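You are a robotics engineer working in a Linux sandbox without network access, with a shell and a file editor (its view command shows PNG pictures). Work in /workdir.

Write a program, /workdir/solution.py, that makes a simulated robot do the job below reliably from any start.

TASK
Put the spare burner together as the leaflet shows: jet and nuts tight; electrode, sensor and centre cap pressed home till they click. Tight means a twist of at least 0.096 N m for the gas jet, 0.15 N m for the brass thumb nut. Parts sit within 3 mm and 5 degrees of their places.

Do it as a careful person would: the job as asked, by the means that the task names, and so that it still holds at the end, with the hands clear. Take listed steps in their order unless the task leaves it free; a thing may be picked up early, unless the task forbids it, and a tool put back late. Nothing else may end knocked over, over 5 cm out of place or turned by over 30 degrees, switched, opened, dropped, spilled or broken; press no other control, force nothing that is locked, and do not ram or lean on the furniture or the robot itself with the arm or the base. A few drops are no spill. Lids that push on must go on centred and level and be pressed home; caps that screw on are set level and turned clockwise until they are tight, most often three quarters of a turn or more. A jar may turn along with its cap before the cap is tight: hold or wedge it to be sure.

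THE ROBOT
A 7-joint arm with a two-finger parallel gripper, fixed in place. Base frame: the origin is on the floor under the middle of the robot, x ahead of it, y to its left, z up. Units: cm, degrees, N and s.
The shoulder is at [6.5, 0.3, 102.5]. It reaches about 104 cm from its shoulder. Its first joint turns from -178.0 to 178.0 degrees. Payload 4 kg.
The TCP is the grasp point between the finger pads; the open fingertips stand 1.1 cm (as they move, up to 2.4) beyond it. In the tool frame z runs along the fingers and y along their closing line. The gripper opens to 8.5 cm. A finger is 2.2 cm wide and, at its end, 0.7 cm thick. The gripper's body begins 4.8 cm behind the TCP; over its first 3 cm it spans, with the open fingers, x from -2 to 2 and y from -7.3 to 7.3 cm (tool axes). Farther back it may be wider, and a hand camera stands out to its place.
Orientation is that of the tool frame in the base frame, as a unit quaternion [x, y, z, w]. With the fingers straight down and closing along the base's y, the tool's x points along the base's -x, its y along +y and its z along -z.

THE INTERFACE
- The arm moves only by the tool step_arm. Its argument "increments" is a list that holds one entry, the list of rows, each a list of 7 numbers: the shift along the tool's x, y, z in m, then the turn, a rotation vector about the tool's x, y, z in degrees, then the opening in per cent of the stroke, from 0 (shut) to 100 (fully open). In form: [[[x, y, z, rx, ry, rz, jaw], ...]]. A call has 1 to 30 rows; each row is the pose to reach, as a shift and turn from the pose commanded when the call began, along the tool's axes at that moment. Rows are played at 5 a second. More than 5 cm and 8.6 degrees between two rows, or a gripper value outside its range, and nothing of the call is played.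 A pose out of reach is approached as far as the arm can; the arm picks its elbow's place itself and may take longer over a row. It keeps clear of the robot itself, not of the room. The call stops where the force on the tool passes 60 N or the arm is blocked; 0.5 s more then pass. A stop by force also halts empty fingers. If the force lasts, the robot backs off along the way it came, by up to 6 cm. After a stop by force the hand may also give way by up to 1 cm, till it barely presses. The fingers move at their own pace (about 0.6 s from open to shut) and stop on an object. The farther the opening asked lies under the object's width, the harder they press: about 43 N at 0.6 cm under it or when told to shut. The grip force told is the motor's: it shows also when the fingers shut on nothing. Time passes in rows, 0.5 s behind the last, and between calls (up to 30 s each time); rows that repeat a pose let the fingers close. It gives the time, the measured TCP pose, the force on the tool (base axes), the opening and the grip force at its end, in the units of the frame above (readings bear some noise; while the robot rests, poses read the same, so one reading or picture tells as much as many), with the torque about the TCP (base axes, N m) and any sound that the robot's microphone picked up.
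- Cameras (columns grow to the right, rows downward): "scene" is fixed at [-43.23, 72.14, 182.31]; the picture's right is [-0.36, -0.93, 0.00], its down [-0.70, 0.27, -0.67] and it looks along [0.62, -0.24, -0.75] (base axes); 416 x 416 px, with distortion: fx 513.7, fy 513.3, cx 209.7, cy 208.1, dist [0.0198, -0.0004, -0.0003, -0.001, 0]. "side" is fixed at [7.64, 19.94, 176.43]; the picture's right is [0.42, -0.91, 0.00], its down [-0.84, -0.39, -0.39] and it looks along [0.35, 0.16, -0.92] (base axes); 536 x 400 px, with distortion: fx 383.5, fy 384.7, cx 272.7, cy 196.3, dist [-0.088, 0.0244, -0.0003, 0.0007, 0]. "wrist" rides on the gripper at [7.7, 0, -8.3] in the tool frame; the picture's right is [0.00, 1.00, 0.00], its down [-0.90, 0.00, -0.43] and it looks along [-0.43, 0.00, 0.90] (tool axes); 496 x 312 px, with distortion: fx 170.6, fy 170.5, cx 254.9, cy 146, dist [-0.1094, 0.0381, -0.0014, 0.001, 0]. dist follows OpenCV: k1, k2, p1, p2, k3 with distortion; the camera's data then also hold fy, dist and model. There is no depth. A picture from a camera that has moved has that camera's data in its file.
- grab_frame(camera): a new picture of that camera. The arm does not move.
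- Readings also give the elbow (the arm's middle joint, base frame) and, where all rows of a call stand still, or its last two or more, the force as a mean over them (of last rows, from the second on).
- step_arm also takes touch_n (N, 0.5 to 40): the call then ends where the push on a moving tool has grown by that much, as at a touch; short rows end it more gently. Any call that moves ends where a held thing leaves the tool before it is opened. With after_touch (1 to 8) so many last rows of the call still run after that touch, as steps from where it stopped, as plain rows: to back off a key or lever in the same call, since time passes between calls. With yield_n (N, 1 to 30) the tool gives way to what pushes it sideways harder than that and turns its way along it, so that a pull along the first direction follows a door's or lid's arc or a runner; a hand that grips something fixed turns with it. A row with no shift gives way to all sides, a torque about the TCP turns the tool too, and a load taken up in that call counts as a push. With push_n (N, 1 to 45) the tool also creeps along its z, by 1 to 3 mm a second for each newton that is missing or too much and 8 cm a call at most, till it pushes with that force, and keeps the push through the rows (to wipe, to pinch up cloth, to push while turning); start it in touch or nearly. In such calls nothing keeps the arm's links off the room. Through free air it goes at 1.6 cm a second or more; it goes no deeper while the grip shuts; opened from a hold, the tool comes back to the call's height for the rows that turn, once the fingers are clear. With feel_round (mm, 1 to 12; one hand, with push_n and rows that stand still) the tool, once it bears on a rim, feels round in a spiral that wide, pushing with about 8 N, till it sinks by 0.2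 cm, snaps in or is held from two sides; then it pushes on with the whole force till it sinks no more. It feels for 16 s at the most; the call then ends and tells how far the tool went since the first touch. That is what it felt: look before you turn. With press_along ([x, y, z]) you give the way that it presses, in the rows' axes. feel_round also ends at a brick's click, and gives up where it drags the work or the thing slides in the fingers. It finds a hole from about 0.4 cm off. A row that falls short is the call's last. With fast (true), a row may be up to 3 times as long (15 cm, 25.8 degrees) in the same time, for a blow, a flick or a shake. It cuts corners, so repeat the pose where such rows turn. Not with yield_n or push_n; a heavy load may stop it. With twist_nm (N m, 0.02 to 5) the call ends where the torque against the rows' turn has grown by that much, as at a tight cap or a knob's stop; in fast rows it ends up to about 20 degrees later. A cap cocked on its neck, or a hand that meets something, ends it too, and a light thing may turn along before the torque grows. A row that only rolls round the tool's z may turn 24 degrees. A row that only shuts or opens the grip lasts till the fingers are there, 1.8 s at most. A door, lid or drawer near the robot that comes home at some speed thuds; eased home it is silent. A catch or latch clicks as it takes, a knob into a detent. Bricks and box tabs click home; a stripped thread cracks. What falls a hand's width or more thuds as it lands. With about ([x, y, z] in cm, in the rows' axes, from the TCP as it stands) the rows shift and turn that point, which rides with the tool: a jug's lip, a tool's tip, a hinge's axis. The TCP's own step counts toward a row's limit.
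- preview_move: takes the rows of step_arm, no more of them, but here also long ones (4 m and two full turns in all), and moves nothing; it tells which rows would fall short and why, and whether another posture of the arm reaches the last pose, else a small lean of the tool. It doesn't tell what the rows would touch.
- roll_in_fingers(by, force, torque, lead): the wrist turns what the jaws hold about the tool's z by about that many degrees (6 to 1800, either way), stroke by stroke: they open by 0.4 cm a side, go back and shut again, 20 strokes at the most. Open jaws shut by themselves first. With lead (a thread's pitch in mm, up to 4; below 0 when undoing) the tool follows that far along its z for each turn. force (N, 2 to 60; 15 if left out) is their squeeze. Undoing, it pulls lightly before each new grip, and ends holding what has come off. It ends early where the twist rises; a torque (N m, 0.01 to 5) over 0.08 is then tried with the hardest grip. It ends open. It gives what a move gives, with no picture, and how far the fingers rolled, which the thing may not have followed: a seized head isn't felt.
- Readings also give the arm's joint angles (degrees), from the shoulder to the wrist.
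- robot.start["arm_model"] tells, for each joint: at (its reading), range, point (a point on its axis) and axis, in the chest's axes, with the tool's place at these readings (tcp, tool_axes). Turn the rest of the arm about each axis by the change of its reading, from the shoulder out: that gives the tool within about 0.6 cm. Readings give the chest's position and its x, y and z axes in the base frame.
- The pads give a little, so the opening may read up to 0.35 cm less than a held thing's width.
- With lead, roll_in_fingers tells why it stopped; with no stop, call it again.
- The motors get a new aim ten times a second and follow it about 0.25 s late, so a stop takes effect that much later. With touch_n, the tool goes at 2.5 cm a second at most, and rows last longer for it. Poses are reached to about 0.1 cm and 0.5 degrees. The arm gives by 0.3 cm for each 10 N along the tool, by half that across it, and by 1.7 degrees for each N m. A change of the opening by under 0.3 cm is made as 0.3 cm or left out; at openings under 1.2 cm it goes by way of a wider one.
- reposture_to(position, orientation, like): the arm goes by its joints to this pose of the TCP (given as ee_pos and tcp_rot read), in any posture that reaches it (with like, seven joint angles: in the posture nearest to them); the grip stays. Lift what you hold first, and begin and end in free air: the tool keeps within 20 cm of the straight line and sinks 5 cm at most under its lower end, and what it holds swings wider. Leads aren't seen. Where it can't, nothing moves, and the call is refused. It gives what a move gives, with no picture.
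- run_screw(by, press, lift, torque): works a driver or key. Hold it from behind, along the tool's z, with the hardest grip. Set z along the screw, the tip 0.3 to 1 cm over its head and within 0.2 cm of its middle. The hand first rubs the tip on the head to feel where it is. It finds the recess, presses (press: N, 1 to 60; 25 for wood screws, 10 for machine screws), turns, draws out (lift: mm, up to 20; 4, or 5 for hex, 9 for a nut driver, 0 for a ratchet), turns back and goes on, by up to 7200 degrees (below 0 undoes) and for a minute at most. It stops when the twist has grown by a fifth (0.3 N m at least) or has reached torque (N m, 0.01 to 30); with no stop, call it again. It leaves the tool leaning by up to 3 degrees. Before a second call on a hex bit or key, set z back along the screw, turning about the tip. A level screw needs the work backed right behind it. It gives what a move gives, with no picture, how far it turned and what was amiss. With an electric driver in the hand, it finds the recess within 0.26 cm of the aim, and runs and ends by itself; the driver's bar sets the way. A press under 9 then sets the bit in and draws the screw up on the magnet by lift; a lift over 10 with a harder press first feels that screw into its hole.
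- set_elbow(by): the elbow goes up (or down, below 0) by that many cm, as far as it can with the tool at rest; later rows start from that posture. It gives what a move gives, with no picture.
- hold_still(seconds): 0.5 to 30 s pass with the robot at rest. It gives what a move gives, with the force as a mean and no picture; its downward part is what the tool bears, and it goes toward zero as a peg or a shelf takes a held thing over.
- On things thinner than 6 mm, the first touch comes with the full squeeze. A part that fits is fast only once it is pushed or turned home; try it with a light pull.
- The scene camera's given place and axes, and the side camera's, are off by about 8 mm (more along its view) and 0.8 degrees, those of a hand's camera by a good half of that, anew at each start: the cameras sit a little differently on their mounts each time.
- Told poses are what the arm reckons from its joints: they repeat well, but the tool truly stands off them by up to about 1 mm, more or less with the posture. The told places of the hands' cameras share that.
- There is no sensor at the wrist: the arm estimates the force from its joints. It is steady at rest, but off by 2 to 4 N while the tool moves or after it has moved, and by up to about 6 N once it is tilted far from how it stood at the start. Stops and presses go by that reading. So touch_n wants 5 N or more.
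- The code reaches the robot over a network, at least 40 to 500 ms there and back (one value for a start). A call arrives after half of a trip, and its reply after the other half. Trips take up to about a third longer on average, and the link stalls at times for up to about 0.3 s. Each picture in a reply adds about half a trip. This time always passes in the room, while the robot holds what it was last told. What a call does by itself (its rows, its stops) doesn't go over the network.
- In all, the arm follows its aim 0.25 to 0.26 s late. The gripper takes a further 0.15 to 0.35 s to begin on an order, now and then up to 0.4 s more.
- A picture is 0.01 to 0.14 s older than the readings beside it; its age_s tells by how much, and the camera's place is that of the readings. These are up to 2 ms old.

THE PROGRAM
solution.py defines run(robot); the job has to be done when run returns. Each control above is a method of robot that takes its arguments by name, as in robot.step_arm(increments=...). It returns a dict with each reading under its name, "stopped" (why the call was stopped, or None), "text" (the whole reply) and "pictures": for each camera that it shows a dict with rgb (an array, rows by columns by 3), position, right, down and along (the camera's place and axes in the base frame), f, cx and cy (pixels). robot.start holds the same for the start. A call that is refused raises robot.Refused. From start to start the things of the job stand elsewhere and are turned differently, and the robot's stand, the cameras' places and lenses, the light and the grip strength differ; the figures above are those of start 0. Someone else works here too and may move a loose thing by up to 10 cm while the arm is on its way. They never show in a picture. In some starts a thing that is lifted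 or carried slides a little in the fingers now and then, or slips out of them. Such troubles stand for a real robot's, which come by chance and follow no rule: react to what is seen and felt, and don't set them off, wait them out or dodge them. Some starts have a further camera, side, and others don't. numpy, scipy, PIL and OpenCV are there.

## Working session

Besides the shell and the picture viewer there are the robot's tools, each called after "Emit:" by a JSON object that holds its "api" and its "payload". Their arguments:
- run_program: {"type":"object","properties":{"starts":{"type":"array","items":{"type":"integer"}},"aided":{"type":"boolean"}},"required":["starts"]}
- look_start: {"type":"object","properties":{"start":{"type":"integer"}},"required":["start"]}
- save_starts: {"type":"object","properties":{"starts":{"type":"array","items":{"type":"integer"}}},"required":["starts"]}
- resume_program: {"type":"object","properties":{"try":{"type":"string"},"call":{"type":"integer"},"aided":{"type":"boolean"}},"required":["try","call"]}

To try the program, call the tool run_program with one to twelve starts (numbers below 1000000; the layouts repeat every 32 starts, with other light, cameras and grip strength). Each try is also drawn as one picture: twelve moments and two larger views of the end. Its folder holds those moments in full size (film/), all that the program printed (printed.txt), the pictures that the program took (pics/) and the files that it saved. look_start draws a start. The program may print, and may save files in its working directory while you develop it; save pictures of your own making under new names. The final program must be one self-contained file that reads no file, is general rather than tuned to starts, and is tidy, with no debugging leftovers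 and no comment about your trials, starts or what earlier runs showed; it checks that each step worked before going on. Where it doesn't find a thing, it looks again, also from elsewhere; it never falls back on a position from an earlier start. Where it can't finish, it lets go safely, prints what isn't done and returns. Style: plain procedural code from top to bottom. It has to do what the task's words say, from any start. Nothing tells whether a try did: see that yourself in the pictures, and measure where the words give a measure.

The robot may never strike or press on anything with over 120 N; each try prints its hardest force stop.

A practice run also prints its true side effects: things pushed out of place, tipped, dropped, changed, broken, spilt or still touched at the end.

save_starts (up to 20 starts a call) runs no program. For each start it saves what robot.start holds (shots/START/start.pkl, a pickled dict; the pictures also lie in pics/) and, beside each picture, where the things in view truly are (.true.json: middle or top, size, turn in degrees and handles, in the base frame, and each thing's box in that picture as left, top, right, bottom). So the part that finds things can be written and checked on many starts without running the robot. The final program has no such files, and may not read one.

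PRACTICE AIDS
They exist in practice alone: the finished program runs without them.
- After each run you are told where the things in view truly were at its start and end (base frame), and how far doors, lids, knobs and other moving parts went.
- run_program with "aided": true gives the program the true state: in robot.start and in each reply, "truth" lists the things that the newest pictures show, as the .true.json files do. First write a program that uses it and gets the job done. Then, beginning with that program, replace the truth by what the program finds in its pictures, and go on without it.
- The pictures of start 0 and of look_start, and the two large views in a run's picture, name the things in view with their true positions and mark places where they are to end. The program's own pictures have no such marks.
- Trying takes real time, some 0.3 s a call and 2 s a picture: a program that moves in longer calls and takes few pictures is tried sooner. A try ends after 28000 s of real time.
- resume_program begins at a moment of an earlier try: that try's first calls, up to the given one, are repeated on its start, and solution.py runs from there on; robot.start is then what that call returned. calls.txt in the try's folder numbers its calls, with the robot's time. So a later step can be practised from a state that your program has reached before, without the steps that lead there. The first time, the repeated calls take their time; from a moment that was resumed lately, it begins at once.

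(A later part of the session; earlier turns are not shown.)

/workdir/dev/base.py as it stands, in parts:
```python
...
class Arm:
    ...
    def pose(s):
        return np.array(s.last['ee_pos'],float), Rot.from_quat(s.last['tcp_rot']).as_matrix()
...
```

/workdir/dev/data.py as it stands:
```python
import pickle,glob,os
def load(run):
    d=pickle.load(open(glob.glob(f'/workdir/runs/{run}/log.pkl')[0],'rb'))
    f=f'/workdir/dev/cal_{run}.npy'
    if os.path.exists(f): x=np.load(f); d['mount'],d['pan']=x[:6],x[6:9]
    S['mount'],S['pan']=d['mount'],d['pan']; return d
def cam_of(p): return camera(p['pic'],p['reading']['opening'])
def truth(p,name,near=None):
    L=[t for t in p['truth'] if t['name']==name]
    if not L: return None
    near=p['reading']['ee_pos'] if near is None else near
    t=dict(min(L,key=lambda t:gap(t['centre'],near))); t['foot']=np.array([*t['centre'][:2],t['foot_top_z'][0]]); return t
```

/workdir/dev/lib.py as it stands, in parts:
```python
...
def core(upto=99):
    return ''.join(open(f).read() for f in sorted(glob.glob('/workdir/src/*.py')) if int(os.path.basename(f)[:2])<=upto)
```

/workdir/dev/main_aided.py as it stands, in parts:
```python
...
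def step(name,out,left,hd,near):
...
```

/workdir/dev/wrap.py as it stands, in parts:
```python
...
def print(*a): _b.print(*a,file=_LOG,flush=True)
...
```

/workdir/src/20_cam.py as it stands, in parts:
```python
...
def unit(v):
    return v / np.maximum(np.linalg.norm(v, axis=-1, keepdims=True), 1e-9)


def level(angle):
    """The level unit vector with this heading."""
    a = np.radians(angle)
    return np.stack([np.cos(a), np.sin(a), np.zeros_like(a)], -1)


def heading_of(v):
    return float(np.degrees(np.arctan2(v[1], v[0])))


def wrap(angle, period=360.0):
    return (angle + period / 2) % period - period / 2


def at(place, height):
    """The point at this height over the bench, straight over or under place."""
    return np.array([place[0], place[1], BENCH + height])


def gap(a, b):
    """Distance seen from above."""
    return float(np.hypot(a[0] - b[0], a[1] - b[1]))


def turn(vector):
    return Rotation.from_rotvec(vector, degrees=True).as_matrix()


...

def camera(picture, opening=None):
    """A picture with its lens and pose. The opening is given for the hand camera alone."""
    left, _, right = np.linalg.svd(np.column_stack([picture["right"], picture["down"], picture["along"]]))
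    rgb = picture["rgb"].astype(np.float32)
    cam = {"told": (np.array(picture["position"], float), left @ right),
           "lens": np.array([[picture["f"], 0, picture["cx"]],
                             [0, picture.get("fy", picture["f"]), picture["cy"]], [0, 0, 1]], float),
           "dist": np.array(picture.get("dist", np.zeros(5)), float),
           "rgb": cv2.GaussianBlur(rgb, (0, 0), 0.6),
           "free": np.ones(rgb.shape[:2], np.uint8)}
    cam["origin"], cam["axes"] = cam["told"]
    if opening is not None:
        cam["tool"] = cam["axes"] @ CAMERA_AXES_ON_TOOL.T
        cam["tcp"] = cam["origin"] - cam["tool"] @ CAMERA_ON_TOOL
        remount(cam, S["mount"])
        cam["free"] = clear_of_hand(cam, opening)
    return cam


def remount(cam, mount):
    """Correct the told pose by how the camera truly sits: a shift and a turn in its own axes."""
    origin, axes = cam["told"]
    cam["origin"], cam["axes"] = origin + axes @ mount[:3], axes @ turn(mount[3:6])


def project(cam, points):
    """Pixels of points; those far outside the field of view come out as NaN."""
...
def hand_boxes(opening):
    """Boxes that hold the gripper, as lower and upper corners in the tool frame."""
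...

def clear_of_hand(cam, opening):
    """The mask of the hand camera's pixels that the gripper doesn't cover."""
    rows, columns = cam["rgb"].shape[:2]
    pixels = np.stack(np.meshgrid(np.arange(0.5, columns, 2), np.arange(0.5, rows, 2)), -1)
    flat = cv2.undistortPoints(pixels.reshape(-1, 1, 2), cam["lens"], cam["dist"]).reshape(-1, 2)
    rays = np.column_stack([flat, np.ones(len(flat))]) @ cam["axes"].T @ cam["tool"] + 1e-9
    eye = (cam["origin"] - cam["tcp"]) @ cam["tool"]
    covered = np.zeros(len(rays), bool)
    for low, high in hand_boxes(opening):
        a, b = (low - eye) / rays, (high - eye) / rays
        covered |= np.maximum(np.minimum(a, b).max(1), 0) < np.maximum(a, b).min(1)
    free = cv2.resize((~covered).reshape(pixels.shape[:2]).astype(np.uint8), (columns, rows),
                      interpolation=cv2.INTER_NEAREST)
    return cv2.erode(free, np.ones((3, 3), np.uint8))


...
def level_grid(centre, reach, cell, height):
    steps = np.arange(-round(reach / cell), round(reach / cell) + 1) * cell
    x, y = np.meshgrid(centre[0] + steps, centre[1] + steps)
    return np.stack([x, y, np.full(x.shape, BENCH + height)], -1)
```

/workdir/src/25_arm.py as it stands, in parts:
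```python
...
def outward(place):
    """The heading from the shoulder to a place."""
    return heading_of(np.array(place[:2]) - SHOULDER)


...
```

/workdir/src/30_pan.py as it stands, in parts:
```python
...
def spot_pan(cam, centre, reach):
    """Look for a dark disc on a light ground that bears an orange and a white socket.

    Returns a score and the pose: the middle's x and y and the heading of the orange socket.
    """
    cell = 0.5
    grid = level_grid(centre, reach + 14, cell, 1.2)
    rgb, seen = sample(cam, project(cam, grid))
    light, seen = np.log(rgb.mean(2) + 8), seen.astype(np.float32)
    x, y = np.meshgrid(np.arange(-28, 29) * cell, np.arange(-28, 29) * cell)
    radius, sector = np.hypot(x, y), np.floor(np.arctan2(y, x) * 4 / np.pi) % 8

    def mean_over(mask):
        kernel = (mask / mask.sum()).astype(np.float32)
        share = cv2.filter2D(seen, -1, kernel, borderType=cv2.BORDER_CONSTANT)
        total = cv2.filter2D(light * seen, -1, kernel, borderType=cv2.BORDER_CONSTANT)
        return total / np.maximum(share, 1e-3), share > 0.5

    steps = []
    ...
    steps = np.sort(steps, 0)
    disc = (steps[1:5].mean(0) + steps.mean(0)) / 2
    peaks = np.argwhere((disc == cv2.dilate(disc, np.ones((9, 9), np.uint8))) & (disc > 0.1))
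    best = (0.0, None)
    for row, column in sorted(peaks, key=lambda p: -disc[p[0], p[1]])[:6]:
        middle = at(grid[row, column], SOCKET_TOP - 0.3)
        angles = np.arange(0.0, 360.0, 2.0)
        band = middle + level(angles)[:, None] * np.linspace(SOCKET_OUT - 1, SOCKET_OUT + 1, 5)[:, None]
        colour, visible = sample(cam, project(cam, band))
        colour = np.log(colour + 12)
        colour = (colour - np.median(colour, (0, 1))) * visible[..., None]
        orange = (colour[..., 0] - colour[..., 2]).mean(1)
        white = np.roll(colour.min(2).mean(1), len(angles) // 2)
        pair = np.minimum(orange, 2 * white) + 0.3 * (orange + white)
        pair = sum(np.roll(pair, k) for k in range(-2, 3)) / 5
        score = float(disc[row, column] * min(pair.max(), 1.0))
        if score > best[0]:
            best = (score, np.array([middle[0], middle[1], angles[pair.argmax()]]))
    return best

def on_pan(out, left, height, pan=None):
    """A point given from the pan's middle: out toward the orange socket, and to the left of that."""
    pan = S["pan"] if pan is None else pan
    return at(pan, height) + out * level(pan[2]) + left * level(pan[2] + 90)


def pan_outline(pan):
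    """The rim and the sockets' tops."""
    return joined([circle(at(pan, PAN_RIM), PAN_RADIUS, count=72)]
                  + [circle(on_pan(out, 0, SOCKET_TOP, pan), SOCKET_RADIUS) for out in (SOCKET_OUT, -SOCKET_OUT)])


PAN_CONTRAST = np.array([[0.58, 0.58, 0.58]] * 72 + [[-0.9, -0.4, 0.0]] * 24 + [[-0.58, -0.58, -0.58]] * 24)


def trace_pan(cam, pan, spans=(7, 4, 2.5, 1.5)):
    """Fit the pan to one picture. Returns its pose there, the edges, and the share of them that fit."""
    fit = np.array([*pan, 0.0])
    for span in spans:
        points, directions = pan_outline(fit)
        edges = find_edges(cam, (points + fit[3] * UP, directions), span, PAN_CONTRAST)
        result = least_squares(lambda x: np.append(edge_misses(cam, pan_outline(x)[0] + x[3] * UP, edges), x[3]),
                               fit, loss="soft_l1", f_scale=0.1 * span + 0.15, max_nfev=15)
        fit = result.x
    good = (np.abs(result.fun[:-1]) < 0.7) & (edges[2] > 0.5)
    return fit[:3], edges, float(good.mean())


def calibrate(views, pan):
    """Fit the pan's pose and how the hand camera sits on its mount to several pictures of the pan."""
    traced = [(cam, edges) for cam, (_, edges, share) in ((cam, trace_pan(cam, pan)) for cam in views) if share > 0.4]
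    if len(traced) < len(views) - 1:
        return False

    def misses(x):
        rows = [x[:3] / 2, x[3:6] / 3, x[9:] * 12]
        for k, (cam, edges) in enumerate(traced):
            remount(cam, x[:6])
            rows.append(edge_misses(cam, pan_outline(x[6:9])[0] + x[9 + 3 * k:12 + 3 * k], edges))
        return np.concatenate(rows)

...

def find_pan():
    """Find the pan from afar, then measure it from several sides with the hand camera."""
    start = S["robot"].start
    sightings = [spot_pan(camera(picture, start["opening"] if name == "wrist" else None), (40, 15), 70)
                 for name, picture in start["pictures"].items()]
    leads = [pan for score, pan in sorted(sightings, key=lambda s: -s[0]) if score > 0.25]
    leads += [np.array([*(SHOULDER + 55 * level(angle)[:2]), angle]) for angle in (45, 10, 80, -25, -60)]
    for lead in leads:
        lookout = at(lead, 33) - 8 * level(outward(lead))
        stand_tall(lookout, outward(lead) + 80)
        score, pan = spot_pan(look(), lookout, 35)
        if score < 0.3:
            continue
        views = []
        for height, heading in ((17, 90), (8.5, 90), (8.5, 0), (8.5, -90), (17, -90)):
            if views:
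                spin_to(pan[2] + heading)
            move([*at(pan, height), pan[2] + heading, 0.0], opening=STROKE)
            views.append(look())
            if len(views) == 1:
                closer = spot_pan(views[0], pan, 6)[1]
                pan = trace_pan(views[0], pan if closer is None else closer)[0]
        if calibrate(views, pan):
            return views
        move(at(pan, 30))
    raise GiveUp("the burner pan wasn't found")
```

View /workdir/dev/v.png

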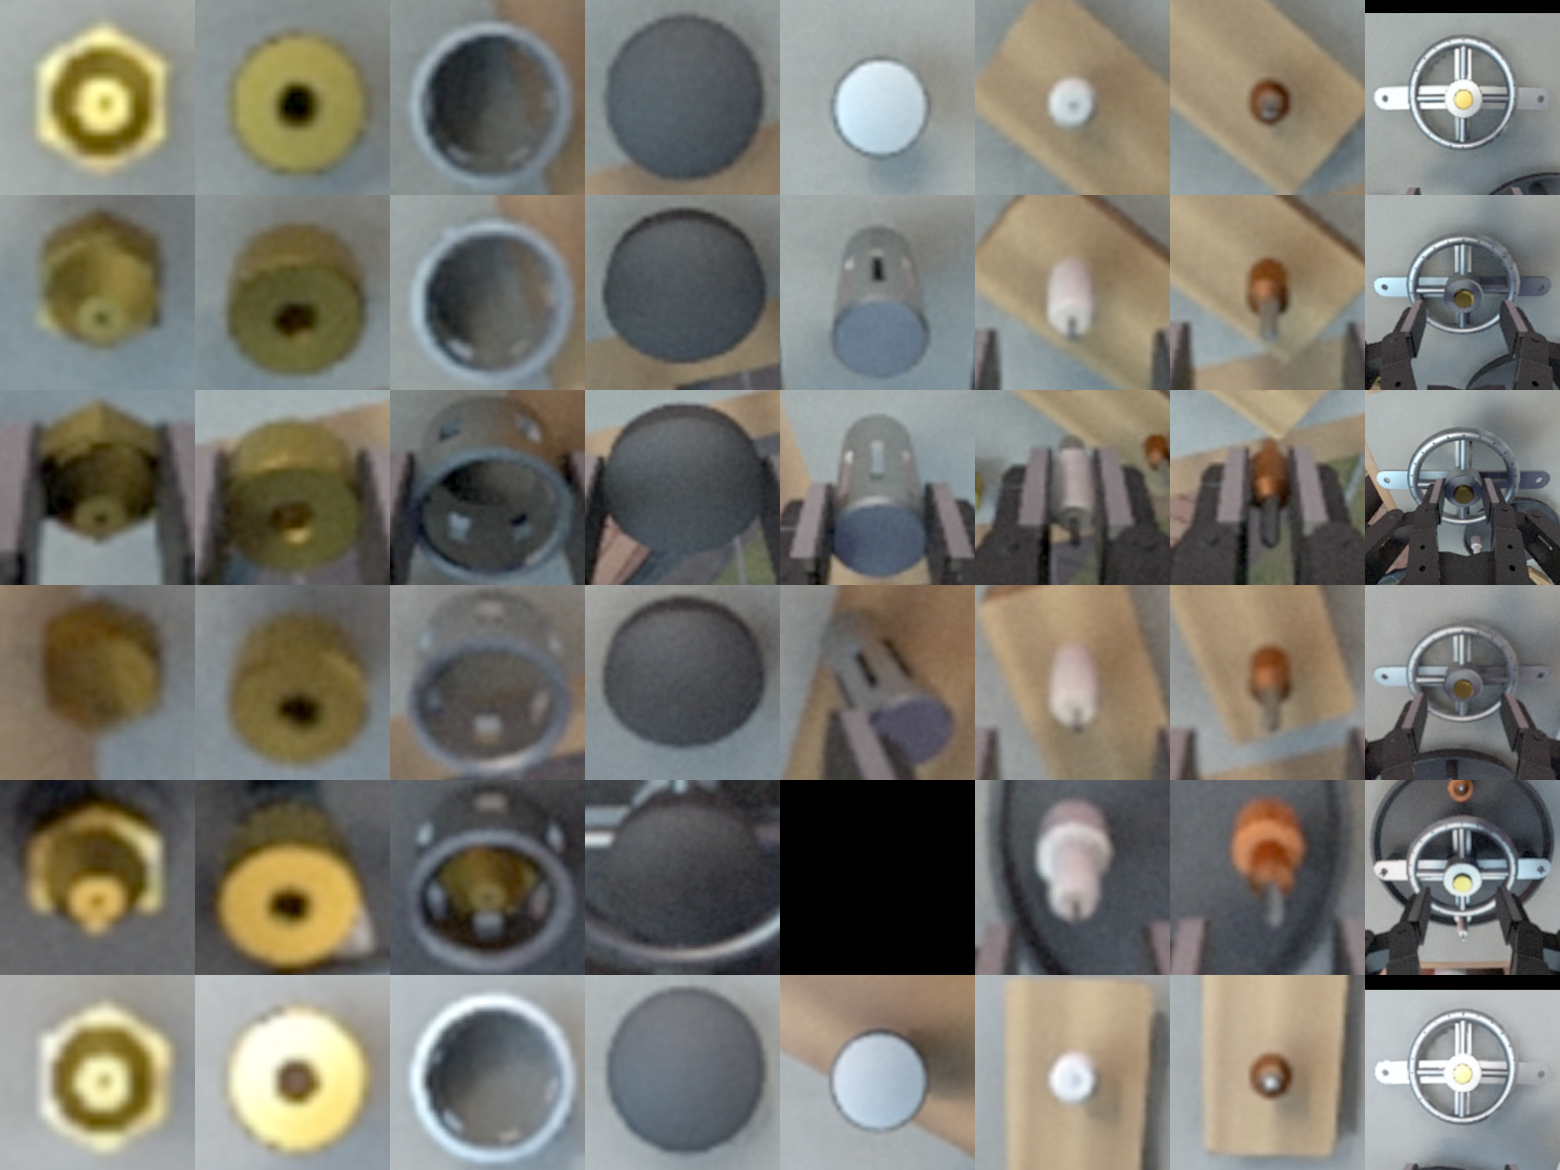

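```bash
cd /workdir; mkdir -p dev/old; cp src/*.py dev/old/; cat > src/10_head.py <<'E'
"""Put the spare burner together as its leaflet shows.

The hand camera measures the pan and the parts by matching their shapes to the edges in its
pictures. Each part is then picked up, set on its place, made fast and looked at once more.

Lengths are in cm, angles in degrees, forces in N. Heights count from the bench top. A heading is
the direction, seen from above, in which the tool's x axis (the side of the hand camera) points.
"""
import cv2
import numpy as np
from scipy.ndimage import map_coordinates
from scipy.optimize import least_squares
from scipy.spatial.transform import Rotation

BENCH = 74.0
UP = np.array([0.0, 0.0, 1.0])
SHOULDER = np.array([6.5, 0.3, 102.5])
WRIST_TO_TCP, WRIST_RANGE = 31.0, (26.0, 71.5)
STROKE = 8.52
CAMERA_ON_TOOL = np.array([7.7, 0.0, -8.3])
CAMERA_AXES_ON_TOOL = np.array([[0.0, 1.0, 0.0], [-0.9018, 0.0, -0.4321], [-0.4321, 0.0, 0.9018]]).T

PAN_RADIUS, PAN_FLOOR, SOCKET_OUT, SOCKET_TOP, POST_OUT, HOLDER_TOP = 10.55, 0.9, 7.8, 2.8, 8.2, 2.0

JET, SLEEVE, ELECTRODE, SENSOR = "gas jet", "air sleeve", "spark electrode", "flame sensor"
RING, NUT, CAP, GUARD = "burner ring", "brass thumb nut", "centre cap", "spark guard"

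# Half sections of the round things as (radius, height): out along the foot, then up the outside.
SECTIONS = {
    JET: [[(0.45, 0), (1.12, 0), (1.12, 0.95), (0.9, 0.95), (0.4, 1.8), (0, 1.8)]],
    SLEEVE: [[(1.6, 0), (1.9, 0), (1.9, 2.8), (1.6, 2.8)]],
    ELECTRODE: [[(0, 0), (0.3, 0), (0.3, 1.4), (0.65, 1.4), (0.65, 3.85), (0.1, 4.0), (0.1, 4.9), (0, 4.9)]],
    SENSOR: [[(0, 0), (0.3, 0), (0.3, 1.4), (0.65, 1.4), (0.65, 2.95), (0.27, 3.1), (0.27, 5.0), (0, 5.1)]],
    RING: [[(4.7, 0.6), (5.5, 0.6), (5.5, 1.2), (4.7, 1.2)], [(0, 0), (1.8, 0), (1.8, 2.3), (0, 2.3)],
           [(0, 2.3), (0.9, 2.3), (0.9, 3.0), (0, 3.0)]],
    NUT: [[(0.36, 0), (0.9, 0), (0.9, 0.45), (1.25, 0.45), (1.25, 2.15), (0.36, 2.15)]],
    CAP: [[(0, 0), (2.4, 0), (2.4, 0.9), (0, 1.4)]],
    GUARD: [[(0, 0), (1.45, 0), (1.42, 6.15), (0, 6.2)]],
    "pan": [[(0, 0), (10.55, 0), (10.55, 2.05), (10.1, 2.05), (9.85, 0.9), (0, 0.9)],
            [(0, 0.9), (1.45, 0.9), (1.45, 1.5), (0, 1.5)], [(0, 1.5), (0.4, 1.5), (0.4, 2.4), (0, 2.4)]],
    "socket": [[(0.4, 0.9), (1.12, 0.9), (1.12, 2.8), (0.4, 2.8)]],
    "post": [[(0, 0.9), (0.85, 0.9), (0.8, 3.75), (0, 3.75)], [(0, 3.75), (0.27, 3.75), (0.27, 5.0), (0, 5.0)]],
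}

S = {}                             # what the program knows at the moment


class GiveUp(Exception):
    """The job can't be carried on."""
E
python3 - <<'E'
s=open('/workdir/src/20_cam.py').read()
a=s.index('def camera('); b=s.index('def remount(')
s=s[:a]+'''def camera(picture, opening=None):
    """A picture with its lens and pose. The opening is given for the hand camera alone."""
    left, _, right = np.linalg.svd(np.column_stack([picture["right"], picture["down"], picture["along"]]))
    rgb = cv2.GaussianBlur(picture["rgb"].astype(np.float32), (0, 0), 0.6)
    cam = {"told": (np.array(picture["position"], float), left @ right),
           "lens": np.array([[picture["f"], 0, picture["cx"]],
                             [0, picture.get("fy", picture["f"]), picture["cy"]], [0, 0, 1]], float),
           "dist": np.array(picture.get("dist", np.zeros(5)), float)}
    cam["origin"], cam["axes"] = cam["told"]
    free = np.ones(rgb.shape[:2], np.float32)
    if opening is not None:
        cam["tool"] = cam["axes"] @ CAMERA_AXES_ON_TOOL.T
        cam["tcp"] = cam["origin"] - cam["tool"] @ CAMERA_ON_TOOL
        remount(cam, S["mount"])
        free = clear_of_hand(cam, free.shape, opening)
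    # Both maps end with a layer that tells where the room is seen. The first holds the colours'
    # logarithms, the second the edges' directions as the cosine and sine of twice their angle.
    light = np.log(rgb + 15)
    dx, dy = cv2.Sobel(light, -1, 1, 0) / 8, cv2.Sobel(light, -1, 0, 1) / 8
    scale = free / ((dx * dx + dy * dy).sum(2) + 0.08 ** 2)
    cam["light"] = np.dstack([light, free])
    cam["grain"] = np.dstack([(dx * dx - dy * dy).sum(2) * scale, 2 * (dx * dy).sum(2) * scale, free])
    return cam


'''+s[b:]
a=s.index('def clear_of_hand(')
s=s[:a]+'''def clear_of_hand(cam, shape, opening):
    """The mask of the hand camera's pixels that the gripper doesn't cover."""
    pixels = np.stack(np.meshgrid(np.arange(0.5, shape[1], 2), np.arange(0.5, shape[0], 2)), -1)
    flat = cv2.undistortPoints(pixels.reshape(-1, 1, 2), cam["lens"], cam["dist"]).reshape(-1, 2)
    rays = np.column_stack([flat, np.ones(len(flat))]) @ cam["axes"].T @ cam["tool"] + 1e-9
    eye = (cam["origin"] - cam["tcp"]) @ cam["tool"]
    covered = np.zeros(len(rays), bool)
    for low, high in hand_boxes(opening):
        a, b = (low - eye) / rays, (high - eye) / rays
        covered |= np.maximum(np.minimum(a, b).max(1), 0) < np.maximum(a, b).min(1)
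    free = cv2.resize((~covered).reshape(pixels.shape[:2]).astype(np.float32), shape[::-1],
                      interpolation=cv2.INTER_NEAREST)
    return cv2.erode(free, np.ones((3, 3), np.uint8))


def sample(layers, pixels):
    """A map's values at a two-dimensional array of pixels; zero off the picture."""
    return cv2.remap(layers, np.nan_to_num(pixels, nan=-9.0).astype(np.float32), None, cv2.INTER_LINEAR)


def colours(cam, points):
    """The colours' logarithms at a two-dimensional array of points, and which of these are seen."""
    values = sample(cam["light"], project(cam, points))
    return values[..., :3], values[..., 3] > 0.99


def lattice(*ranges):
    """All combinations of values; each range gives the reach to both sides of zero, and the step."""
    values = [np.arange(-round(reach / step), round(reach / step) + 1) * step for reach, step in ranges]
    return np.stack(np.meshgrid(*values, indexing="ij"), -1)
'''
open('/workdir/src/20_cam.py','w').write(s)
E
cat > src/22_edges.py <<'E'


# ---------------------------------------------------------------- shapes and their outlines
# A thing has a name, a foot (the middle of its underside), a frame whose z is its axis, and a
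# floor: the height under which it can't be seen. Edges are rows of a point and a direction.

def upright(name, foot, yaw=0.0, floor=-1.0):
    return {"name": name, "foot": np.array(foot, float), "frame": turn(yaw * UP), "floor": floor}


def circle(radius, height, middle=0.0):
    angles = np.linspace(0, 360, int(np.clip(14 * radius, 6, 48)), endpoint=False)
    return np.hstack([radius * level(angles) + [middle, 0, height], level(angles + 90)])


def line(start, end, spacing=0.4):
    start, end = np.array(start, float), np.array(end, float)
    count = int(np.linalg.norm(end - start) / spacing) + 1
    points = start + (np.arange(count)[:, None] + 0.5) / count * (end - start)
    return np.hstack([points, np.tile(unit(end - start), (count, 1))])


def make_shape(sections, edges=()):
    """The rims, the flanks' points and a map of the solid for a body of revolution."""
    edges, flanks, solid = list(edges), [np.zeros((0, 6))], np.zeros((150, 240), np.uint8)
    for section in sections:
        cv2.fillPoly(solid, [np.round(20 * np.array(section) + [0, 4]).astype(np.int32)], 1)
        edges += [circle(radius, height) for radius, height in section if radius > 0.2]
        flanks += [line((a[0], 0, a[1]), (b[0], 0, b[1])) for a, b in zip(section, section[1:])
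                   if b[1] - a[1] > 0.5 and b[0] > 0.2]
    return {"edges": np.vstack(edges), "flanks": np.vstack(flanks), "solid": cv2.erode(solid, np.ones((3, 3)))}


SHAPES = {name: make_shape(sections) for name, sections in SECTIONS.items()}
SHAPES["flats"] = make_shape([], [line(1.21 * level(a - 30.0) + 0.95 * UP, 1.21 * level(a + 30.0) + 0.95 * UP, 0.25)
                                  for a in range(0, 360, 60)])
SHAPES["lugs"] = make_shape([], [circle(0.37, 0.3, end * POST_OUT) for end in (1, -1)] * 2
                            + [line((end * 6, side * 1.1, 0.3), (end * POST_OUT, side * 1.1, 0.3), 0.3)
                               for end in (1, -1) for side in (1, -1)])
DETAILS = {JET: ("flats", 60), RING: ("lugs", 180)}      # what shows a part's turn, and its period


def outline(things, eye):
    """The points and directions of the edges that the things show to an eye."""
    found = []
    for thing in things:
        shape, view = SHAPES[thing["name"]], (eye - thing["foot"]) @ thing["frame"]
        flanks = shape["flanks"][shape["flanks"][:, 0] < 0.75 * np.hypot(*view[:2])]
        edges = [shape["edges"]]
        for side in (1, -1):
            out = level(heading_of(view) + side * np.degrees(np.arccos(flanks[:, 0] / np.hypot(*view[:2]))))
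            edges.append(np.hstack([flanks[:, 0:1] * out + flanks[:, 2:3] * UP,
                                    flanks[:, 3:4] * out + flanks[:, 5:6] * UP]))
        points, directions = np.hsplit(np.vstack(edges), 2)
        way = points[:, None] + unit(view - points)[:, None] * np.geomspace(0.15, 7, 14)[:, None]
        hidden = sample(shape["solid"], 20 * np.dstack([np.hypot(way[..., 0], way[..., 1]), way[..., 2]]) + [0, 4])
        points, directions = thing["foot"] + points @ thing["frame"].T, directions @ thing["frame"].T
        found.append(np.hstack([points, directions])[~hidden.any(1) & (points[:, 2] > BENCH + thing["floor"] - 0.1)])
    return np.hsplit(np.vstack(found), 2)


# ---------------------------------------------------------------- matching outlines to pictures
# A motion is a shift and a turn (a rotation vector about the first thing's foot), six numbers.

SHIFT_X, SHIFT_Y, SHIFT_Z, TURN_X, TURN_Y, TURN_Z = np.eye(6)


def displaced(points, motion, pivot):
    return pivot + motion[:3] + (points - pivot) @ turn(motion[3:]).T


def moved(things, motion):
    return [{**thing, "foot": displaced(thing["foot"], motion, things[0]["foot"]),
             "frame": turn(motion[3:]) @ thing["frame"]} for thing in things]


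def edge_normals(cam, points, directions):
    pixels = project(cam, points)
    along = np.nan_to_num(unit(project(cam, points + 0.02 * directions) - pixels))
    return pixels, np.column_stack([-along[:, 1], along[:, 0]])


def support(views, things, motions=(SHIFT_X,), amounts=np.zeros((1, 1))):
    """How well the pictures' edges follow the things' outline (1 at best), for rows of small motions."""
    total, count = np.zeros(len(amounts)), 12.0
    for cam in views:
        points, directions = outline(things, cam["origin"])
        pixels, normals = edge_normals(cam, points, directions)
        slopes = [(project(cam, displaced(points, 0.1 * m, things[0]["foot"])) - pixels).ravel() * 10 for m in motions]
        grain = sample(cam["grain"], pixels + (amounts @ slopes).reshape(len(amounts), -1, 2))
        total += grain[..., 0] @ (normals[:, 0] ** 2 - normals[:, 1] ** 2) + grain[..., 1] @ (2 * normals.prod(1))
        count += grain[..., 2].sum(1)
    return total / count


def align(views, things, motions, *ranges):
    """Move the things to the best supported place on a lattice of motions."""
    amounts = lattice(*ranges).reshape(-1, len(ranges))
    return moved(things, amounts[support(views, things, motions, amounts).argmax()] @ motions)


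def find_edges(cam, things, span):
    """Search up to span pixels across the outline for the picture's edges.

    Returns the outline's points, the edges' pixels, their normals and how much each is to be trusted.
    """
    points, directions = outline(things, cam["origin"])
    pixels, normals = edge_normals(cam, points, directions)
    steps = np.arange(-span - 1, span + 1.01, 0.25)
    across = np.nan_to_num(pixels[:, None] + normals[:, None] * steps[:, None], nan=-9.0)
    layers = np.stack([map_coordinates(cam["light"][..., c], [across[..., 1], across[..., 0]], order=1)
                       for c in range(4)], -1)
    colour = np.exp(layers[..., :3])
    strength, steps = np.linalg.norm(colour[:, 4:] - colour[:, :-4], axis=2), steps[2:-2]
    peak = np.zeros(strength.shape, bool)
    peak[:, 2:-2] = (strength[:, 2:-2] >= strength[:, 1:-3]) & (strength[:, 2:-2] > strength[:, 3:-1])
    merit = np.sqrt(strength) * peak * np.exp(-0.5 * (steps / (0.8 * span)) ** 2)
    k, i = np.clip(merit.argmax(1), 2, len(steps) - 3), np.arange(len(pixels))
    before, top, after = strength[i, k - 2], strength[i, k], strength[i, k + 2]
    offset = steps[k] + 0.25 * np.clip((before - after) / np.minimum(before - 2 * top + after, -1e-6), -1, 1)
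    trust = np.clip((top - 3) / 8, 0, 1) * peak[i, k] * (layers[..., 3].min(1) > 0.99)
    return points, np.nan_to_num(pixels + normals * offset[:, None]), normals, trust


def edge_misses(cam, edges, motion, pivot):
    """How far across their edges the moved points lie, in pixels, weighted by trust."""
    points, pixels, normals, trust = edges
    return np.nan_to_num(((project(cam, displaced(points, motion, pivot)) - pixels) * normals).sum(1)) * trust


def refine(views, things, motions):
    """Move things that are nearly in place onto the edges, to a fraction of a pixel."""
    for span in (2.0, 1.25):
        found = [(cam, find_edges(cam, things, span)) for cam in views]
        fit = least_squares(lambda x: np.concatenate([0.3 * x] + [edge_misses(cam, edges, x @ motions, things[0]["foot"])
                                                                  for cam, edges in found]),
                            np.zeros(len(motions)), loss="soft_l1", f_scale=0.3, max_nfev=15)
        things = moved(things, fit.x @ motions)
    return things
E
python3 - <<'E'
s=open('/workdir/src/30_pan.py').read()
s=s.replace('''    grid = level_grid(centre, reach + 14, cell, 1.2)
    rgb, seen = sample(cam, project(cam, grid))
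    light, seen = np.log(rgb.mean(2) + 8), seen.astype(np.float32)
    x, y = np.meshgrid(np.arange(-28, 29) * cell, np.arange(-28, 29) * cell)
''','''    grid = at(centre, 1.2) + lattice((reach + 14, cell), (reach + 14, cell)) @ np.eye(2, 3)
    light, seen = colours(cam, grid)
    light, seen = light.mean(2), seen.astype(np.float32)
    x, y = lattice((14, cell), (14, cell)).T
''').replace('''        colour, visible = sample(cam, project(cam, band))
        colour = np.log(colour + 12)
''','''        colour, visible = colours(cam, band)
''')
a=s.index('def on_pan('); b=s.index('def find_pan(')
s=s[:a]+'''def on_pan(out, left, height, pan=None):
    """A point given from the pan's middle: out toward the orange socket, and to the left of that."""
    pan = S["pan"] if pan is None else pan
    return at(pan, height) + out * level(pan[2]) + left * level(pan[2] + 90)


def pan_pieces(pan):
    return ([upright("pan", at(pan, 0), pan[2])]
            + [upright("socket", on_pan(out, 0, 0, pan)) for out in (SOCKET_OUT, -SOCKET_OUT)]
            + [upright("post", on_pan(0, left, 0, pan)) for left in (POST_OUT, -POST_OUT)])


def pan_pose(pieces, near):
    """The pose of these pieces, with its heading wrapped to lie near that of another."""
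    return np.array([*pieces[0]["foot"][:2], near[2] + wrap(heading_of(pieces[0]["frame"][:, 0]) - near[2])])


def trace_pan(cam, pan):
    """The pan's pieces where one picture shows them, though the camera's pose be somewhat off."""
    motions = np.array([SHIFT_X, SHIFT_Y, SHIFT_Z, TURN_Z])
    pieces = align([cam], pan_pieces(pan), motions, (1.5, 0.15), (1.5, 0.15), (1.2, 0.3), (4, 2))
    pieces = align([cam], pieces, motions, (0.3, 0.1), (0.3, 0.1), (0.4, 0.1), (3, 0.75))
    return refine([cam], pieces, np.array([*motions, TURN_X, TURN_Y]))


def calibrate(views, pan):
    """Fit the pan's pose and how the hand camera sits on its mount to several pictures of the pan."""
    def misses(x):
        rows = [x[:3] / 2, x[3:6] / 3, x[9:] * 12]
        for cam, edges, slack in zip(views, found, x[9:].reshape(-1, 3)):
            remount(cam, x[:6])
            rows.append(edge_misses(cam, edges, np.array([*(slack + [x[6], x[7], 0]), 0, 0, x[8]]), at(pan, 0)))
        return np.concatenate(rows)

    traces = [trace_pan(cam, pan) for cam in views]
    mount = S["mount"]
    for _ in range(3):
        found = [(outline(pan_pieces(pan), cam["origin"]), find_edges(cam, pieces, 1.5)) for cam, pieces in zip(views, traces)]
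        found = []
        for cam, pieces in zip(views, traces):
            points, *rest = find_edges(cam, pieces, 1.5)
            points = at(pan, 0) + (points - pieces[0]["foot"]) @ pieces[0]["frame"] @ turn(pan[2] * UP).T
            found.append((points, *rest))
        x = least_squares(misses, np.append(mount, np.zeros(3 + 3 * len(views))),
                          loss="soft_l1", f_scale=0.4, max_nfev=30).x
        mount, pan = x[:6], pan + x[6:9]
        for cam in views:
            remount(cam, mount)
        traces = [pan_pieces(pan)] * len(views)
    S['dbg']=(x[9:], [support([cam], traces[0])[0] for cam in views])
    if np.abs(x[9:]).max() > 0.15 or support(views, traces[0])[0] < 0.4:
        return False
    S["mount"], S["pan"] = mount, pan
    return True


'''+s[b:]
s=s.replace('''        found = [(outline(pan_pieces(pan), cam["origin"]), find_edges(cam, pieces, 1.5)) for cam, pieces in zip(views, traces)]
''','')
s=s.replace("pan = trace_pan(views[0], pan if closer is None else closer)[0]","pan = pan_pose(trace_pan(views[0], pan if closer is None else closer), pan)").replace("SHOULDER + 55","SHOULDER[:2] + 55")
open('/workdir/src/30_pan.py','w').write(s)
s=open('/workdir/src/25_arm.py').read().replace("np.array(place[:2]) - SHOULDER)","np.array(place[:2]) - SHOULDER[:2])"); open('/workdir/src/25_arm.py','w').write(s)
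E
cat > dev/t_cal.py <<'E'
import sys,time; sys.path.insert(0,'/workdir/dev'); from lib import *; exec(core()); exec(open('/workdir/dev/data.py').read())
np.set_printoptions(suppress=True,linewidth=200)
for run in sys.argv[1:]:
    d=load(run); S['mount']=np.zeros(6); P=d['pics']; t0=time.time()
    sc,pan=spot_pan(cam_of(P[0]),P[0]['reading']['ee_pos'],35); views=[cam_of(p) for p in P[1:6]]
    closer=spot_pan(views[0],pan,6)[1]; pan=pan_pose(trace_pan(views[0],closer),pan); ok=calibrate(views,pan); t=truth(P[1],'burner pan')
    print(run,round(sc,2),ok,S['mount'].round(2),(S['pan']-[*t['centre'][:2],t['yaw']+90]).round(2) if ok else '',abs(S['dbg'][0]).max().round(2),np.round(S['dbg'][1],2),round(time.time()-t0,1))
    if ok: np.save(f'/workdir/dev/cal_{run}.npy',np.append(S['mount'],S['pan']))
E
python3 dev/t_cal.py $(ls runs | grep 016_)
```

```text
016_start0 0.65 True [-0.2   0.55 -0.12 -0.49  0.27  0.05] [ 0.08 -0.06 -0.11] 0.03 [0.67 0.66 0.66 0.64 0.65] 3.3
016_start1 0.62 True [-0.11 -0.19  0.03 -0.3   0.29  0.25] [-0.01 -0.03  0.47] 0.03 [0.65 0.66 0.67 0.68 0.68] 2.9
016_start10 0.63 True [-0.21 -0.28  0.18 -0.21 -0.03  0.12] [0.08 0.01 0.03] 0.02 [0.66 0.65 0.64 0.62 0.67] 2.8
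016_start11 0.62 True [-0.02  0.02  0.03 -0.2   0.11  0.18] [ 0.01 -0.01 -0.14] 0.02 [0.67 0.67 0.66 0.67 0.69] 2.8
016_start12 0.62 True [ 0.07  0.3   0.8  -0.56 -0.25 -0.22] [ 0.01 -0.08  0.23] 0.04 [0.69 0.66 0.65 0.63 0.66] 2.7
016_start2 0.65 True [ 0.31  0.72 -0.15 -0.62 -0.   -0.17] [-0.07  0.05  0.06] 0.02 [0.69 0.67 0.68 0.65 0.67] 2.8
016_start4 0.65 True [ 0.16  0.12  0.34 -0.89  0.35 -0.07] [ 0.16 -0.04  0.14] 0.03 [0.67 0.67 0.67 0.63 0.65] 3.0
016_start5 0.66 True [ 0.05 -0.23 -0.24 -0.72  0.12  0.07] [0.01 0.01 0.08] 0.03 [0.7  0.69 0.68 0.68 0.7 ] 2.8
016_start6 0.63 True [ 0.2   0.37  0.38 -0.41 -0.31 -0.36] [-0.11 -0.1   0.08] 0.04 [0.63 0.63 0.68 0.65 0.66] 2.8
016_start7 0.59 True [-0.33 -0.12  0.6  -0.14 -0.63  0.1 ] [-0.02  0.03 -0.15] 0.03 [0.66 0.65 0.67 0.63 0.64] 2.6
016_start8 0.65 True [-0.75 -0.01  0.17 -0.57  0.06 -0.02] [0.05 0.   0.15] 0.02 [0.69 0.68 0.64 0.61 0.67] 2.7
016_start9 0.62 True [ 0.06  0.    0.47  0.07  0.25 -0.51] [-0.18 -0.04  0.8 ] 0.07 [0.65 0.66 0.64 0.68 0.67] 2.6
```

```bash
cd /workdir; cat > dev/draw.py <<'E'
def draw(p,cam,things,size=195,half=None,centre=None,col=(0,255,0)):
    c=things[0]['foot']+things[0]['frame'][:,2]*1.5 if centre is None else centre; px=np.nan_to_num(project(cam,c)); half=half or 4
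    k=size/2/(half*170/max((c-cam['origin'])@cam['axes'][:,2],3)); M=np.array([[k,0,size/2-k*px[0]],[0,k,size/2-k*px[1]]])
    im=cv2.warpAffine(p['pic']['rgb'][:,:,::-1].copy(),M,(size,size),flags=cv2.INTER_CUBIC); im=(255*(im/255.)**.65).astype(np.uint8)
    for q in project(cam,outline(things,cam['origin'])[0]):
        if np.isfinite(q).all(): cv2.circle(im,tuple(np.round(M@[*q,1]).astype(int)),1,col,-1)
    return im
def sheet(ims,cols):
    ims=list(ims)
    while len(ims)%cols: ims.append(ims[0]*0)
    cv2.imwrite('/workdir/dev/v.png',np.vstack([np.hstack(ims[k:k+cols]) for k in range(0,len(ims),cols)]))
def label(im,t): cv2.putText(im,t,(2,12),0,.42,(0,255,255),1); return im
E
cat > dev/h.py <<'E'
import sys,time; sys.path.insert(0,'/workdir/dev'); from lib import *; exec(core()); exec(open('/workdir/dev/data.py').read()); exec(open('/workdir/dev/draw.py').read())
np.set_printoptions(suppress=True,linewidth=200,precision=2)
E
cat > dev/t.py <<'E'
exec(open('/workdir/dev/h.py').read())
for run in ('016_start1','016_start4','016_start9'):
    d=load(run); P=d['pics']; ims=[]
    for k in range(0,15):
        cam=cam_of(P[k]); 
        if gap(cam['origin'],S['pan'])>16: continue
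        tr=refine([cam],align([cam],pan_pieces(S['pan']),np.eye(6)[[0,1,5]],(.5,.1),(.5,.1),(3,.5)),np.eye(6)[[0,1,5]]); print(run,k,P[k]['tag'],pan_pose(tr,S['pan'])-S['pan'],np.round(P[k]['reading']['joint angles']),truth(P[k],'burner pan')['centre'])
        if k in(2,3,4): ims.append(draw(P[k],cam,pan_pieces(S['pan']),520,13))
sheet(ims,3)
E
python3 dev/t.py
```

```text
016_start1 0 cal [-0.03 -0.03  0.24] [62. 37. 13. 49. -8. 94. 85.] [39.7, 53.4, 76.5]
016_start1 1 cal [-0.01 -0.01 -0.14] [ 63.  49.  12.  56. -10.  76.  86.] [39.7, 53.4, 76.5]
016_start1 2 cal [-0.    0.01  0.01] [ 64.  55.  13.  60. -12.  66.  85.] [39.7, 53.4, 76.5]
016_start1 3 cal [ 0.01 -0.01  0.05] [ 80.  64.  58.  62. -51.  78.  15.] [39.7, 53.4, 76.5]
016_start1 4 cal [-0.   -0.01 -0.  ] [ 83.  69.  71.  61. -63.  85. -70.] [39.7, 53.4, 76.5]
016_start1 5 cal [ 0.01  0.04 -0.06] [ 81.  63.  74.  54. -59.  93. -74.] [39.7, 53.4, 76.5]
016_start1 7 survey [-0.11  0.07 -0.11] [ 95.  56.  80.  82. -55.  86. -62.] [39.7, 53.4, 76.5]
016_start1 8 survey [-0.04  0.2   0.21] [103.  60.  80.  70. -58.  91. -80.] [39.7, 53.4, 76.5]
016_start1 11 survey [ 0.08  0.05 -0.05] [ 51.  61. -49.  42.  41.  89.  54.] [39.7, 53.4, 76.5]
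016_start1 12 survey [-0.01 -0.1   0.03] [ 34.  57. -50.  54.  40.  84.  63.] [39.7, 53.4, 76.5]
016_start1 13 survey [-0.11 -0.23  0.67] [ 21.  57. -51.  54.  41.  84.  75.] [39.7, 53.4, 76.5]
016_start4 0 cal [ 0.1  -0.09  0.22] [54. 20.  1. 77. -0. 82. 81.] [39.7, 43.4, 76.5]
016_start4 1 cal [ 0.02 -0.01 -0.28] [52. 38. -2. 78.  1. 64. 85.] [39.7, 43.4, 76.5]
016_start4 2 cal [-0.01  0.03 -0.04] [53. 45.  0. 82. -0. 53. 83.] [39.7, 43.4, 76.5]
016_start4 3 cal [-0.01  0.    0.07] [ 85.  59.  65.  84. -55.  72.  32.] [39.7, 43.4, 76.5]
016_start4 4 cal [-0.   -0.02 -0.  ] [ 88.  68.  80.  84. -67.  83. -52.] [39.7, 43.4, 76.5]
016_start4 5 cal [0.01 0.01 0.11] [ 88.  61.  84.  78. -60.  91. -56.] [39.7, 43.4, 76.5]
016_start4 6 cal [ 0.06 -0.13  0.05] [61. 22. 15. 74. -6. 84. 85.] [39.7, 43.4, 76.5]
016_start4 7 cal [-0.01 -0.01  0.07] [58. 40. 11. 74. -7. 66. 87.] [39.7, 43.4, 76.5]
016_start4 8 cal [-0.    0.01  0.02] [58. 45. 10. 82. -9. 54. 90.] [39.7, 43.4, 76.5]
016_start4 9 cal [-0.01 -0.02  0.06] [ 86.  64.  73.  83. -61.  78.  36.] [39.7, 43.4, 76.5]
016_start4 10 cal [-0.02 -0.03  0.12] [ 88.  71.  85.  83. -71.  88. -51.] [39.7, 43.4, 76.5]
016_start4 11 cal [ 0.01 -0.02  0.02] [ 87.  64.  89.  77. -65.  95. -54.] [39.7, 43.4, 76.5]
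016_start4 13 survey [-0.04  0.04 -0.01] [ 97.  60.  96.  99. -59.  91. -41.] [39.7, 43.4, 76.5]
016_start4 14 survey [-0.03  0.12  0.06] [110.  64.  97.  92. -63.  95. -60.] [39.7, 43.4, 76.5]
016_start9 0 cal [-0.02  0.    0.01] [53. 33. 17. 58. -9. 91. 86.] [49.7, 43.4, 76.5]
016_start9 1 cal [-0.01 -0.02 -0.12] [ 50.  47.  13.  60. -10.  74. 100.] [49.7, 43.4, 76.5]
016_start9 2 cal [ 0.02 -0.    0.22] [ 50.  53.  12.  65. -11.  63.  97.] [49.7, 43.4, 76.5]
016_start9 3 cal [0.01 0.04 0.04] [ 70.  64.  62.  67. -54.  78.  31.] [49.7, 43.4, 76.5]
016_start9 4 cal [-0.02  0.   -0.17] [ 73.  70.  76.  67. -66.  86. -54.] [49.7, 43.4, 76.5]
016_start9 5 cal [-0.01 -0.02 -0.12] [ 72.  64.  79.  61. -62.  94. -58.] [49.7, 43.4, 76.5]
016_start9 7 survey [-0.21  0.13 -0.05] [ 82.  58.  85.  85. -57.  88. -45.] [49.7, 43.4, 76.5]
016_start9 8 survey [-0.03  0.15  0.12] [ 95.  60.  86.  81. -60.  91. -62.] [49.7, 43.4, 76.5]
016_start9 11 survey [ 0.39 -0.01 -0.11] [ 34.  56. -49.  54.  39.  83.  61.] [49.7, 43.4, 76.5]
016_start9 12 survey [ 0.13 -0.02 -0.06] [ 21.  56. -49.  56.  39.  83.  73.] [49.7, 43.4, 76.5]
016_start9 13 survey [ 0.07 -0.29 -0.13] [ 11.  59. -49.  46.  40.  87.  88.] [49.7, 43.4, 76.5]
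```

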